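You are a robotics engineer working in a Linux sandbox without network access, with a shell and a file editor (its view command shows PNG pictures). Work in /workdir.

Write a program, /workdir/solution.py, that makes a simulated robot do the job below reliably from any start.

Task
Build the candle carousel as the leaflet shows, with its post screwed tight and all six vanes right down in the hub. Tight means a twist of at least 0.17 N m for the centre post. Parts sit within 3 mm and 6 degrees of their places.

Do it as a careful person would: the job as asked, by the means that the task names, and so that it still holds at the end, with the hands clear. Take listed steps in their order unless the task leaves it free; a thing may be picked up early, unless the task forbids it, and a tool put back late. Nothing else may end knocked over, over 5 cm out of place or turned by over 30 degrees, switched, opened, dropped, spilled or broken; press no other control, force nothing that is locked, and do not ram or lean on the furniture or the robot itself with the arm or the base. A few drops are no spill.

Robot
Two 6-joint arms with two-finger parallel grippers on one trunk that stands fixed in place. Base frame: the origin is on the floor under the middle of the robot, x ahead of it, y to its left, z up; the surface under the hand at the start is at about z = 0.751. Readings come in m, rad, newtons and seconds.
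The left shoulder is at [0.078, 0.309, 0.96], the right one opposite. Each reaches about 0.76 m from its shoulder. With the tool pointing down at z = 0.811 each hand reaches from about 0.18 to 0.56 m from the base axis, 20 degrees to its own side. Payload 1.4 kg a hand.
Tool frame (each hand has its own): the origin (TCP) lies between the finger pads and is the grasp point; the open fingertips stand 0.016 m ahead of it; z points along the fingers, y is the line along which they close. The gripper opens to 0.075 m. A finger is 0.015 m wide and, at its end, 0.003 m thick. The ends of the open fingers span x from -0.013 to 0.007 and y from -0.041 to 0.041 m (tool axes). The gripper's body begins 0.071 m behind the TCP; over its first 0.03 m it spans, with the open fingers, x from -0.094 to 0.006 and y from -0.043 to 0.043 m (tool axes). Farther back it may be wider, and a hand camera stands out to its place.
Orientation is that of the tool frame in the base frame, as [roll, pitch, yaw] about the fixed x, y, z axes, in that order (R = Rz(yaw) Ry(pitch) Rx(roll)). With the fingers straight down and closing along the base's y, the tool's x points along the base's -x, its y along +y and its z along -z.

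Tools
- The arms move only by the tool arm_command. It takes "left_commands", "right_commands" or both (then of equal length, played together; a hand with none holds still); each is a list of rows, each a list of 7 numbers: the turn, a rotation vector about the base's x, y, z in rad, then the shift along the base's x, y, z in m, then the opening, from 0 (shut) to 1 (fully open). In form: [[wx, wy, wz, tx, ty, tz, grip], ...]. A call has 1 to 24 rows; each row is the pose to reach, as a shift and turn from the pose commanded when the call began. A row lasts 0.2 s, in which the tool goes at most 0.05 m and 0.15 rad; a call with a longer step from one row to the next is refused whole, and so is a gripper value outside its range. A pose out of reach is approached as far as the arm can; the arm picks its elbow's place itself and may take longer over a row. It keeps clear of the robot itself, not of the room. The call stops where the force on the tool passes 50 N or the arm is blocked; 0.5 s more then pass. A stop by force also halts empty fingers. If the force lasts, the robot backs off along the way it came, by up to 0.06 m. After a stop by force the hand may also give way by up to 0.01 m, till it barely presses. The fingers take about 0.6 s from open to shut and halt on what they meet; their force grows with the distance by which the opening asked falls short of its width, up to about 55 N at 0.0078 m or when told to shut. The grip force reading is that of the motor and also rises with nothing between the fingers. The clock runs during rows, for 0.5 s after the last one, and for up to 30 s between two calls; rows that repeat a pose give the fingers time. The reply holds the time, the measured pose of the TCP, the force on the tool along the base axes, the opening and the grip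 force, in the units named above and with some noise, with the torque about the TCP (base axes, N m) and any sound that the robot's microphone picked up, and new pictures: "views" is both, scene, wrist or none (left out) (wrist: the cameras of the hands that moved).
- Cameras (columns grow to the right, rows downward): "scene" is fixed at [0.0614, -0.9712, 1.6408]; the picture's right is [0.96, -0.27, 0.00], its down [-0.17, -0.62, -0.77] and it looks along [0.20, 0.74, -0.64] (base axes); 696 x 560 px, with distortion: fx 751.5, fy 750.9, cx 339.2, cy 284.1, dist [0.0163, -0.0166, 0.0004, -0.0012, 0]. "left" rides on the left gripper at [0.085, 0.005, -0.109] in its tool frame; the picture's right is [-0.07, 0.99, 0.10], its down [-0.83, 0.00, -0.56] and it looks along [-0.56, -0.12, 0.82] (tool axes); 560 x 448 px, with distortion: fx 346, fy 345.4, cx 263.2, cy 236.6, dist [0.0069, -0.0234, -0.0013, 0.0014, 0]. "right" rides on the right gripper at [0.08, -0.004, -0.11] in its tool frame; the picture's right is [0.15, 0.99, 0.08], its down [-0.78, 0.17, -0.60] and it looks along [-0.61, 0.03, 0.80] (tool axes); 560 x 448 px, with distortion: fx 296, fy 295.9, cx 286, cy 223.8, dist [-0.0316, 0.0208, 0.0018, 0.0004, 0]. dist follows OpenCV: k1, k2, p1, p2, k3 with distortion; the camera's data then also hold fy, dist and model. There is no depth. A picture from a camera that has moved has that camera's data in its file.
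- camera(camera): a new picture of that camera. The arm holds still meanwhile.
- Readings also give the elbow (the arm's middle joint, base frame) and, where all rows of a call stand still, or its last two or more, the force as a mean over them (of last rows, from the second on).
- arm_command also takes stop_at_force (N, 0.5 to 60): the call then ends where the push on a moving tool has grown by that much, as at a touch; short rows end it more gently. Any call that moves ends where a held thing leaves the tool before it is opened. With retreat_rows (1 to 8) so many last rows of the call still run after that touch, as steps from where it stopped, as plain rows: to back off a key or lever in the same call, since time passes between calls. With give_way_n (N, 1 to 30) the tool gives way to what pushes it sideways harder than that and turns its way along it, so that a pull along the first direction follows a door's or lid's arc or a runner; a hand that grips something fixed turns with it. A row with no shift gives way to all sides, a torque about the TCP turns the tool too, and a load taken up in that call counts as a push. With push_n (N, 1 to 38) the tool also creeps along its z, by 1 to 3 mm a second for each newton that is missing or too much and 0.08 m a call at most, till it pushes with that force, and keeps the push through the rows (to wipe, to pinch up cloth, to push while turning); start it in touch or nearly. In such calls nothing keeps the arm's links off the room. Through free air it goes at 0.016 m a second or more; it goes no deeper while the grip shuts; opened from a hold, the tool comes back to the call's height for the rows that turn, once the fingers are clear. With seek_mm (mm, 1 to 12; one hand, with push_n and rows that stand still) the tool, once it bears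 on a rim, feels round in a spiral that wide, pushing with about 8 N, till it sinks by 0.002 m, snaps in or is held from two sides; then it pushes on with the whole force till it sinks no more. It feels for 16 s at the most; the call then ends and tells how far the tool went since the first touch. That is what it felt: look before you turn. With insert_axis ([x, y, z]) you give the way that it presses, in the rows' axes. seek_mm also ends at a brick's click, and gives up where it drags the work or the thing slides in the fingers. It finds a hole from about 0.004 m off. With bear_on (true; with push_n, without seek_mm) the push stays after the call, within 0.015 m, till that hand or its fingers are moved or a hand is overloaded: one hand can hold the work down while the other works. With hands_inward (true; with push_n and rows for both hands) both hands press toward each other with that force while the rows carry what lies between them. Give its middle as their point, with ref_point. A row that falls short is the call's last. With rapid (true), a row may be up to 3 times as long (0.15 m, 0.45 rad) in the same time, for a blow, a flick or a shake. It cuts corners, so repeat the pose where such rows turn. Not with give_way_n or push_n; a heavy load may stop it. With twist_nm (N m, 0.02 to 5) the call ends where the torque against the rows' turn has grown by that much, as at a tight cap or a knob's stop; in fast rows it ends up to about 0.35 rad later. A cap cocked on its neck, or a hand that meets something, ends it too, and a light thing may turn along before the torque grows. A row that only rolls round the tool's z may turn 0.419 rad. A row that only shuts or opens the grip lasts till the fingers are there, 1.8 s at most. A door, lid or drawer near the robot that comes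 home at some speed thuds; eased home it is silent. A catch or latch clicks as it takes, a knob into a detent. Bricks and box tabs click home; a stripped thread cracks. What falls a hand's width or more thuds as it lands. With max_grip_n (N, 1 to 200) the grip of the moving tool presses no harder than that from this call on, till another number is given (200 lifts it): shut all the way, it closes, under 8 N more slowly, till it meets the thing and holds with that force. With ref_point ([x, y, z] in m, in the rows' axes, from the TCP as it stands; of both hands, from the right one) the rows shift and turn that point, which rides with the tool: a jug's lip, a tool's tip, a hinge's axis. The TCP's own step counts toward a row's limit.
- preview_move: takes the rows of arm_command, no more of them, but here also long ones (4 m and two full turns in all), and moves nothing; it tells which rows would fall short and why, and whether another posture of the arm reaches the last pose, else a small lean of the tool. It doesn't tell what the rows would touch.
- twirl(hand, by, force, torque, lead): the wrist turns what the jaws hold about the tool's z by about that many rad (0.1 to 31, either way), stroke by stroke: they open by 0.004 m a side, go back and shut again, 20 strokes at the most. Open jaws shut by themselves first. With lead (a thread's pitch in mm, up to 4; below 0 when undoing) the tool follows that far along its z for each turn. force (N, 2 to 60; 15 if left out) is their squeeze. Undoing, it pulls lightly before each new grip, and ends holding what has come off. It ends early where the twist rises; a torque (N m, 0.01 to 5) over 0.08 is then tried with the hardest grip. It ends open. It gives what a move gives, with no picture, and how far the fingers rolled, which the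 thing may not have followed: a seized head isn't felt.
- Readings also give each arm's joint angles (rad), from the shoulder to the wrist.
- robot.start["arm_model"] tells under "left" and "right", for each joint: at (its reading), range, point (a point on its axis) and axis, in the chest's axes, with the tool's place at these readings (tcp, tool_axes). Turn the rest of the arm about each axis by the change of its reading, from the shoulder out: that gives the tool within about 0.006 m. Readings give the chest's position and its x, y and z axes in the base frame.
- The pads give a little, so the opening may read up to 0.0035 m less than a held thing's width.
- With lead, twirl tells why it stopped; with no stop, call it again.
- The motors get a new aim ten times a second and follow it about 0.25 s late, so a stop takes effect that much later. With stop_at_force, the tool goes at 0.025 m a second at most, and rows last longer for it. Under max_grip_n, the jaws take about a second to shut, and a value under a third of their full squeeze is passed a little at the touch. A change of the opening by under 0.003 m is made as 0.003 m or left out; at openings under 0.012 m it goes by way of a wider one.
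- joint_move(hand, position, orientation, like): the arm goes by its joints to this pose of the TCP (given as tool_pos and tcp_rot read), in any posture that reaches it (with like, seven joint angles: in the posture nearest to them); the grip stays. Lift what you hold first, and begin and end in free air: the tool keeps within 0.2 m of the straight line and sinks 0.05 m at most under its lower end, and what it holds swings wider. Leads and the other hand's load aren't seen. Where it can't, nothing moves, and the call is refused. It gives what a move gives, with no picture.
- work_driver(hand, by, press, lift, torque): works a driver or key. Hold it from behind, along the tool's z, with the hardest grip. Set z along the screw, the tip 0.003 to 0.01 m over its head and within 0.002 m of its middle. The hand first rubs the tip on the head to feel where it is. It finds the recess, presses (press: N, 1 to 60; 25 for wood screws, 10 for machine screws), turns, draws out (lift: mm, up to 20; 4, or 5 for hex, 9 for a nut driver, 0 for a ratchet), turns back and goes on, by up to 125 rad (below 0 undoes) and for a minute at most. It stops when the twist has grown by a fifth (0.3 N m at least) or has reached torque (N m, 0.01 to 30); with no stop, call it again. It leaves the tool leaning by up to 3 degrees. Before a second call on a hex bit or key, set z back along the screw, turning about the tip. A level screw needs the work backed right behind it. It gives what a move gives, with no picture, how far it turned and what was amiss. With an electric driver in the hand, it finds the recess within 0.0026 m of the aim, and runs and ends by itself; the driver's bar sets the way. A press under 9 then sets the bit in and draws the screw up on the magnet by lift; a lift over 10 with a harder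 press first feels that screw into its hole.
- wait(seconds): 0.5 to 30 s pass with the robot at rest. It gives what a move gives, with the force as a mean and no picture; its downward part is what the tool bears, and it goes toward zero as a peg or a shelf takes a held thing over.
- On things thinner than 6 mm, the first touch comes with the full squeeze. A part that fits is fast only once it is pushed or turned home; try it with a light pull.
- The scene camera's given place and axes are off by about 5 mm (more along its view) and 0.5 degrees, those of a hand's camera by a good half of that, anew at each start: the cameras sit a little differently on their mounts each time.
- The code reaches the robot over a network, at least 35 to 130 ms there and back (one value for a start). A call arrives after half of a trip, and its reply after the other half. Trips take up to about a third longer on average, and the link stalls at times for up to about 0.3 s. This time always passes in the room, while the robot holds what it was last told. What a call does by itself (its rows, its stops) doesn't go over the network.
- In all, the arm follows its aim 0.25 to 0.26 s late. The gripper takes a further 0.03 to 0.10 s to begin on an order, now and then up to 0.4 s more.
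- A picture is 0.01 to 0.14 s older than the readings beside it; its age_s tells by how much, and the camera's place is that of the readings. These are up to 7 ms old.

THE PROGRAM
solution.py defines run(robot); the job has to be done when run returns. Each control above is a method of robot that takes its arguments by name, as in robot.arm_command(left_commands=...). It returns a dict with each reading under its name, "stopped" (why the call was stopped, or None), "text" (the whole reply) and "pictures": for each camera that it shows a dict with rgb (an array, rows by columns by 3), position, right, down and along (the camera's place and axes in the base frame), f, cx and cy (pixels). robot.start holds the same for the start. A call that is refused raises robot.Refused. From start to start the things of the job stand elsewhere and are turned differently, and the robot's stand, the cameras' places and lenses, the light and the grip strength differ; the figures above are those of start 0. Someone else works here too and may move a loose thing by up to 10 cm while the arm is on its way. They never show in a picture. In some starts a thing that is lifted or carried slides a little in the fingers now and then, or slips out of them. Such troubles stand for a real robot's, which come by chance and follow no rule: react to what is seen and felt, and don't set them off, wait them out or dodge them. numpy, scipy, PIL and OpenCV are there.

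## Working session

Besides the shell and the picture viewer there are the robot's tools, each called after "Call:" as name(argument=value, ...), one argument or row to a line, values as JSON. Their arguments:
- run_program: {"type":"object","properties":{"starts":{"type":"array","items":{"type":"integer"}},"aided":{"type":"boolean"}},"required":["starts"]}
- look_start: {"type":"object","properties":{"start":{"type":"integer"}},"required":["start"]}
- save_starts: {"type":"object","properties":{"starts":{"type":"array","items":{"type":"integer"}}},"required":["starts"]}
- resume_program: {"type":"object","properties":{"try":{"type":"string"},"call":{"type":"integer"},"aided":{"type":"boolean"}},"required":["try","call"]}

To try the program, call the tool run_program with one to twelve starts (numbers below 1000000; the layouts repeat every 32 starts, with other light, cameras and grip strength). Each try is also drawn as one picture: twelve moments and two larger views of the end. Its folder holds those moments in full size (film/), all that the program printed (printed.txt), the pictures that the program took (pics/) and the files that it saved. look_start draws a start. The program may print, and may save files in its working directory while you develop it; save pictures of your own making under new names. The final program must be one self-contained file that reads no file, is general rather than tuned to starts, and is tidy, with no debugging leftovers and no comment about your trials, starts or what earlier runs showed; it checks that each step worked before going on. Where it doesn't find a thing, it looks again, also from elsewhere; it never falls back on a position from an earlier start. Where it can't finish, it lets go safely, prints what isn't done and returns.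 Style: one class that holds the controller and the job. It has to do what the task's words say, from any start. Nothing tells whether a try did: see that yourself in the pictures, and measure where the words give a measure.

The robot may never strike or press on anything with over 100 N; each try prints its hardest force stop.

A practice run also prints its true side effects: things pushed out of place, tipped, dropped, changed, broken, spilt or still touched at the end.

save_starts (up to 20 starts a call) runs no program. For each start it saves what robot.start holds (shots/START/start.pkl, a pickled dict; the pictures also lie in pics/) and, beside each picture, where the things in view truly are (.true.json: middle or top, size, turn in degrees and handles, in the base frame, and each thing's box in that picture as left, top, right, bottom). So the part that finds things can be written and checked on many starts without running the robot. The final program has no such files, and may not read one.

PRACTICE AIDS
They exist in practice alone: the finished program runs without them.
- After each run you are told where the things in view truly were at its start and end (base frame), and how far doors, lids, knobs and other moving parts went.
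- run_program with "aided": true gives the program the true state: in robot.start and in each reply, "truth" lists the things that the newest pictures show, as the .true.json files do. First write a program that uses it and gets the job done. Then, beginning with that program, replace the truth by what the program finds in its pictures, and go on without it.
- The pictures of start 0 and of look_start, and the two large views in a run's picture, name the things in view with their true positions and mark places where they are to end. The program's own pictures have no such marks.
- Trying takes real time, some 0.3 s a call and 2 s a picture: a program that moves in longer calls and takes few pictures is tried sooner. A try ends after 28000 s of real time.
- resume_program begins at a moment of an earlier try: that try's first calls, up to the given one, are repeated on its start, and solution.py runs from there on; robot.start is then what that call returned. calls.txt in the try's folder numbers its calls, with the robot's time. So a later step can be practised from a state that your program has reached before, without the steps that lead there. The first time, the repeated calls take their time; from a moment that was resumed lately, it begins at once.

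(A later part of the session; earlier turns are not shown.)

View /workdir/v/sl.png

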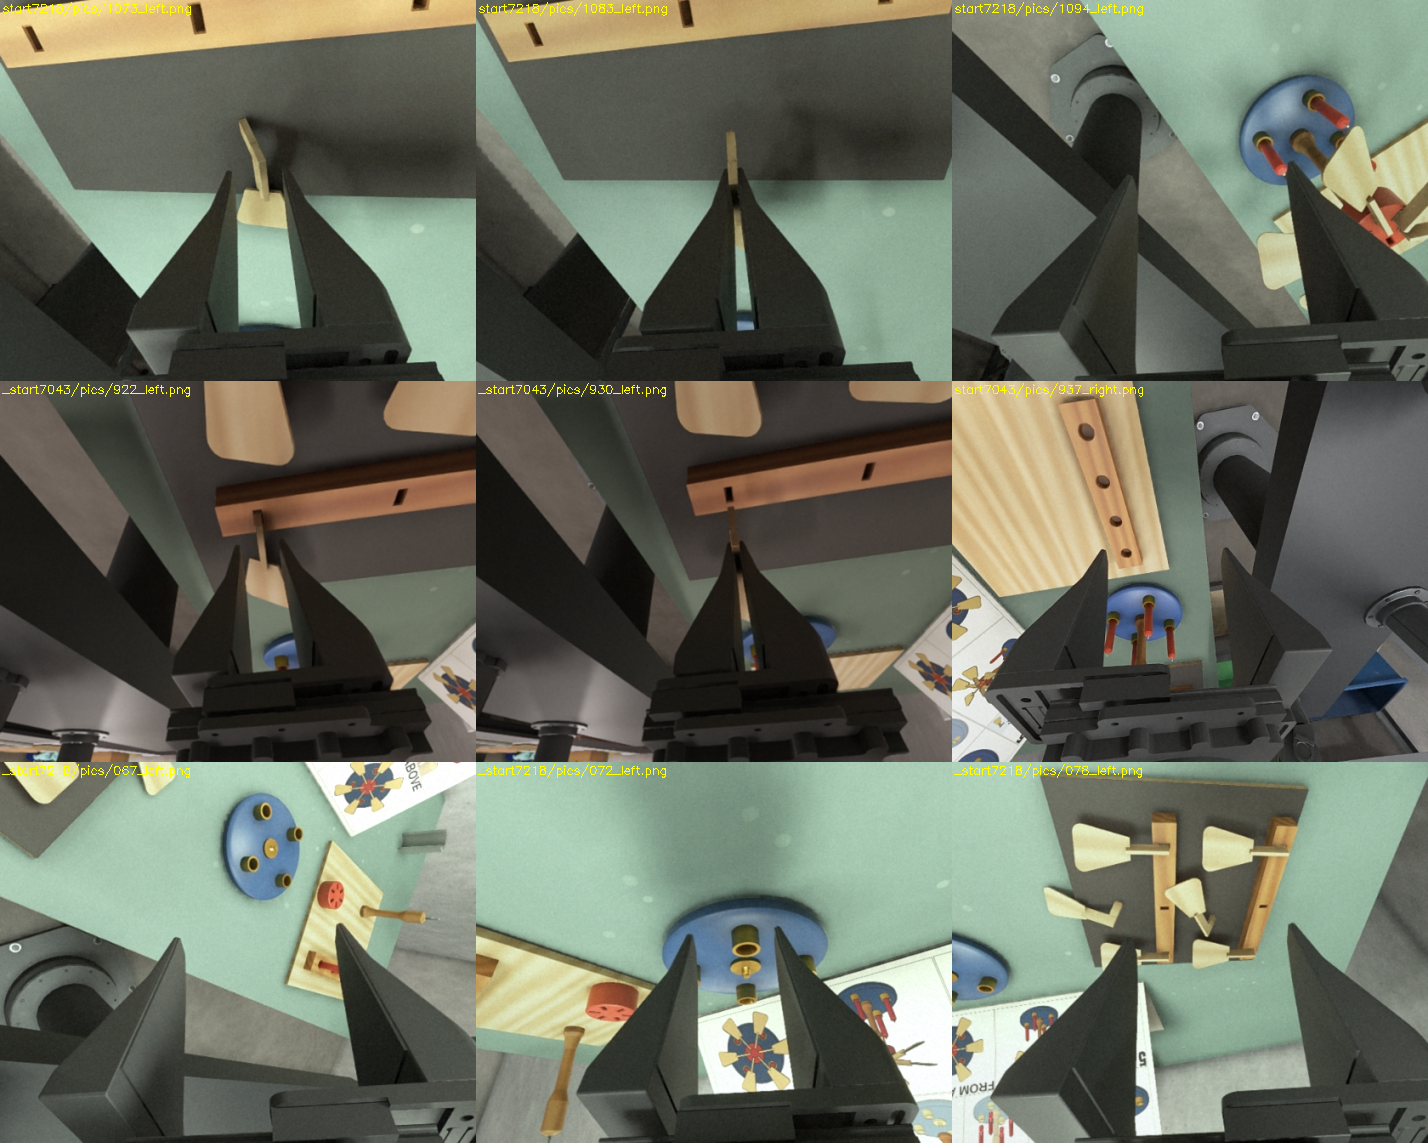

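```bash
cd /workdir && cmp solution.py runs/051_start7326/solution.py && echo "same as tested" && python3 -m py_compile solution.py && sed -n 1,22p solution.py && grep -n "^class \|^def run\|print(" solution.py && grep -n -i "truth\|open(\|imread\|imwrite\|pickle\|# dev" solution.py; rm -rf runs/051_*/pics; find /workdir -type f | wc -l
```

```text
same as tested
"""Builds the candle carousel: post, four candles, hub and six vanes, in the leaflet's order.

Every part is found by fitting its outline to the hand cameras' pictures. The arms first
calibrate themselves on the carousel's base; from then on all poses are true ones, in metres
in the robot's base frame. The parts' own measures are in millimetres at their smallest size.
"""
import cv2
import numpy as np
from numpy.linalg import inv, norm
from scipy import ndimage
from scipy.optimize import least_squares
from scipy.spatial import ConvexHull
from scipy.spatial.transform import Rotation
from scipy.stats import theilslopes

DEG = np.pi / 180
MM = 1e-3
X, Y, Z = np.eye(3)


class Record:
    """A bag of named values."""
21:class Record:
758:class Setback(Exception):
762:class Carousel:
2063:                print(f"Setback: {why}.")
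2072:                print(f"The hands aren't clear yet: {why}.")
2081:            print("The carousel is built.")
2084:            print("Not done. Still to fit:", ", ".join(f"{count} {kind}" for kind, count in left.items() if count))
2088:def run(robot):
1918
```

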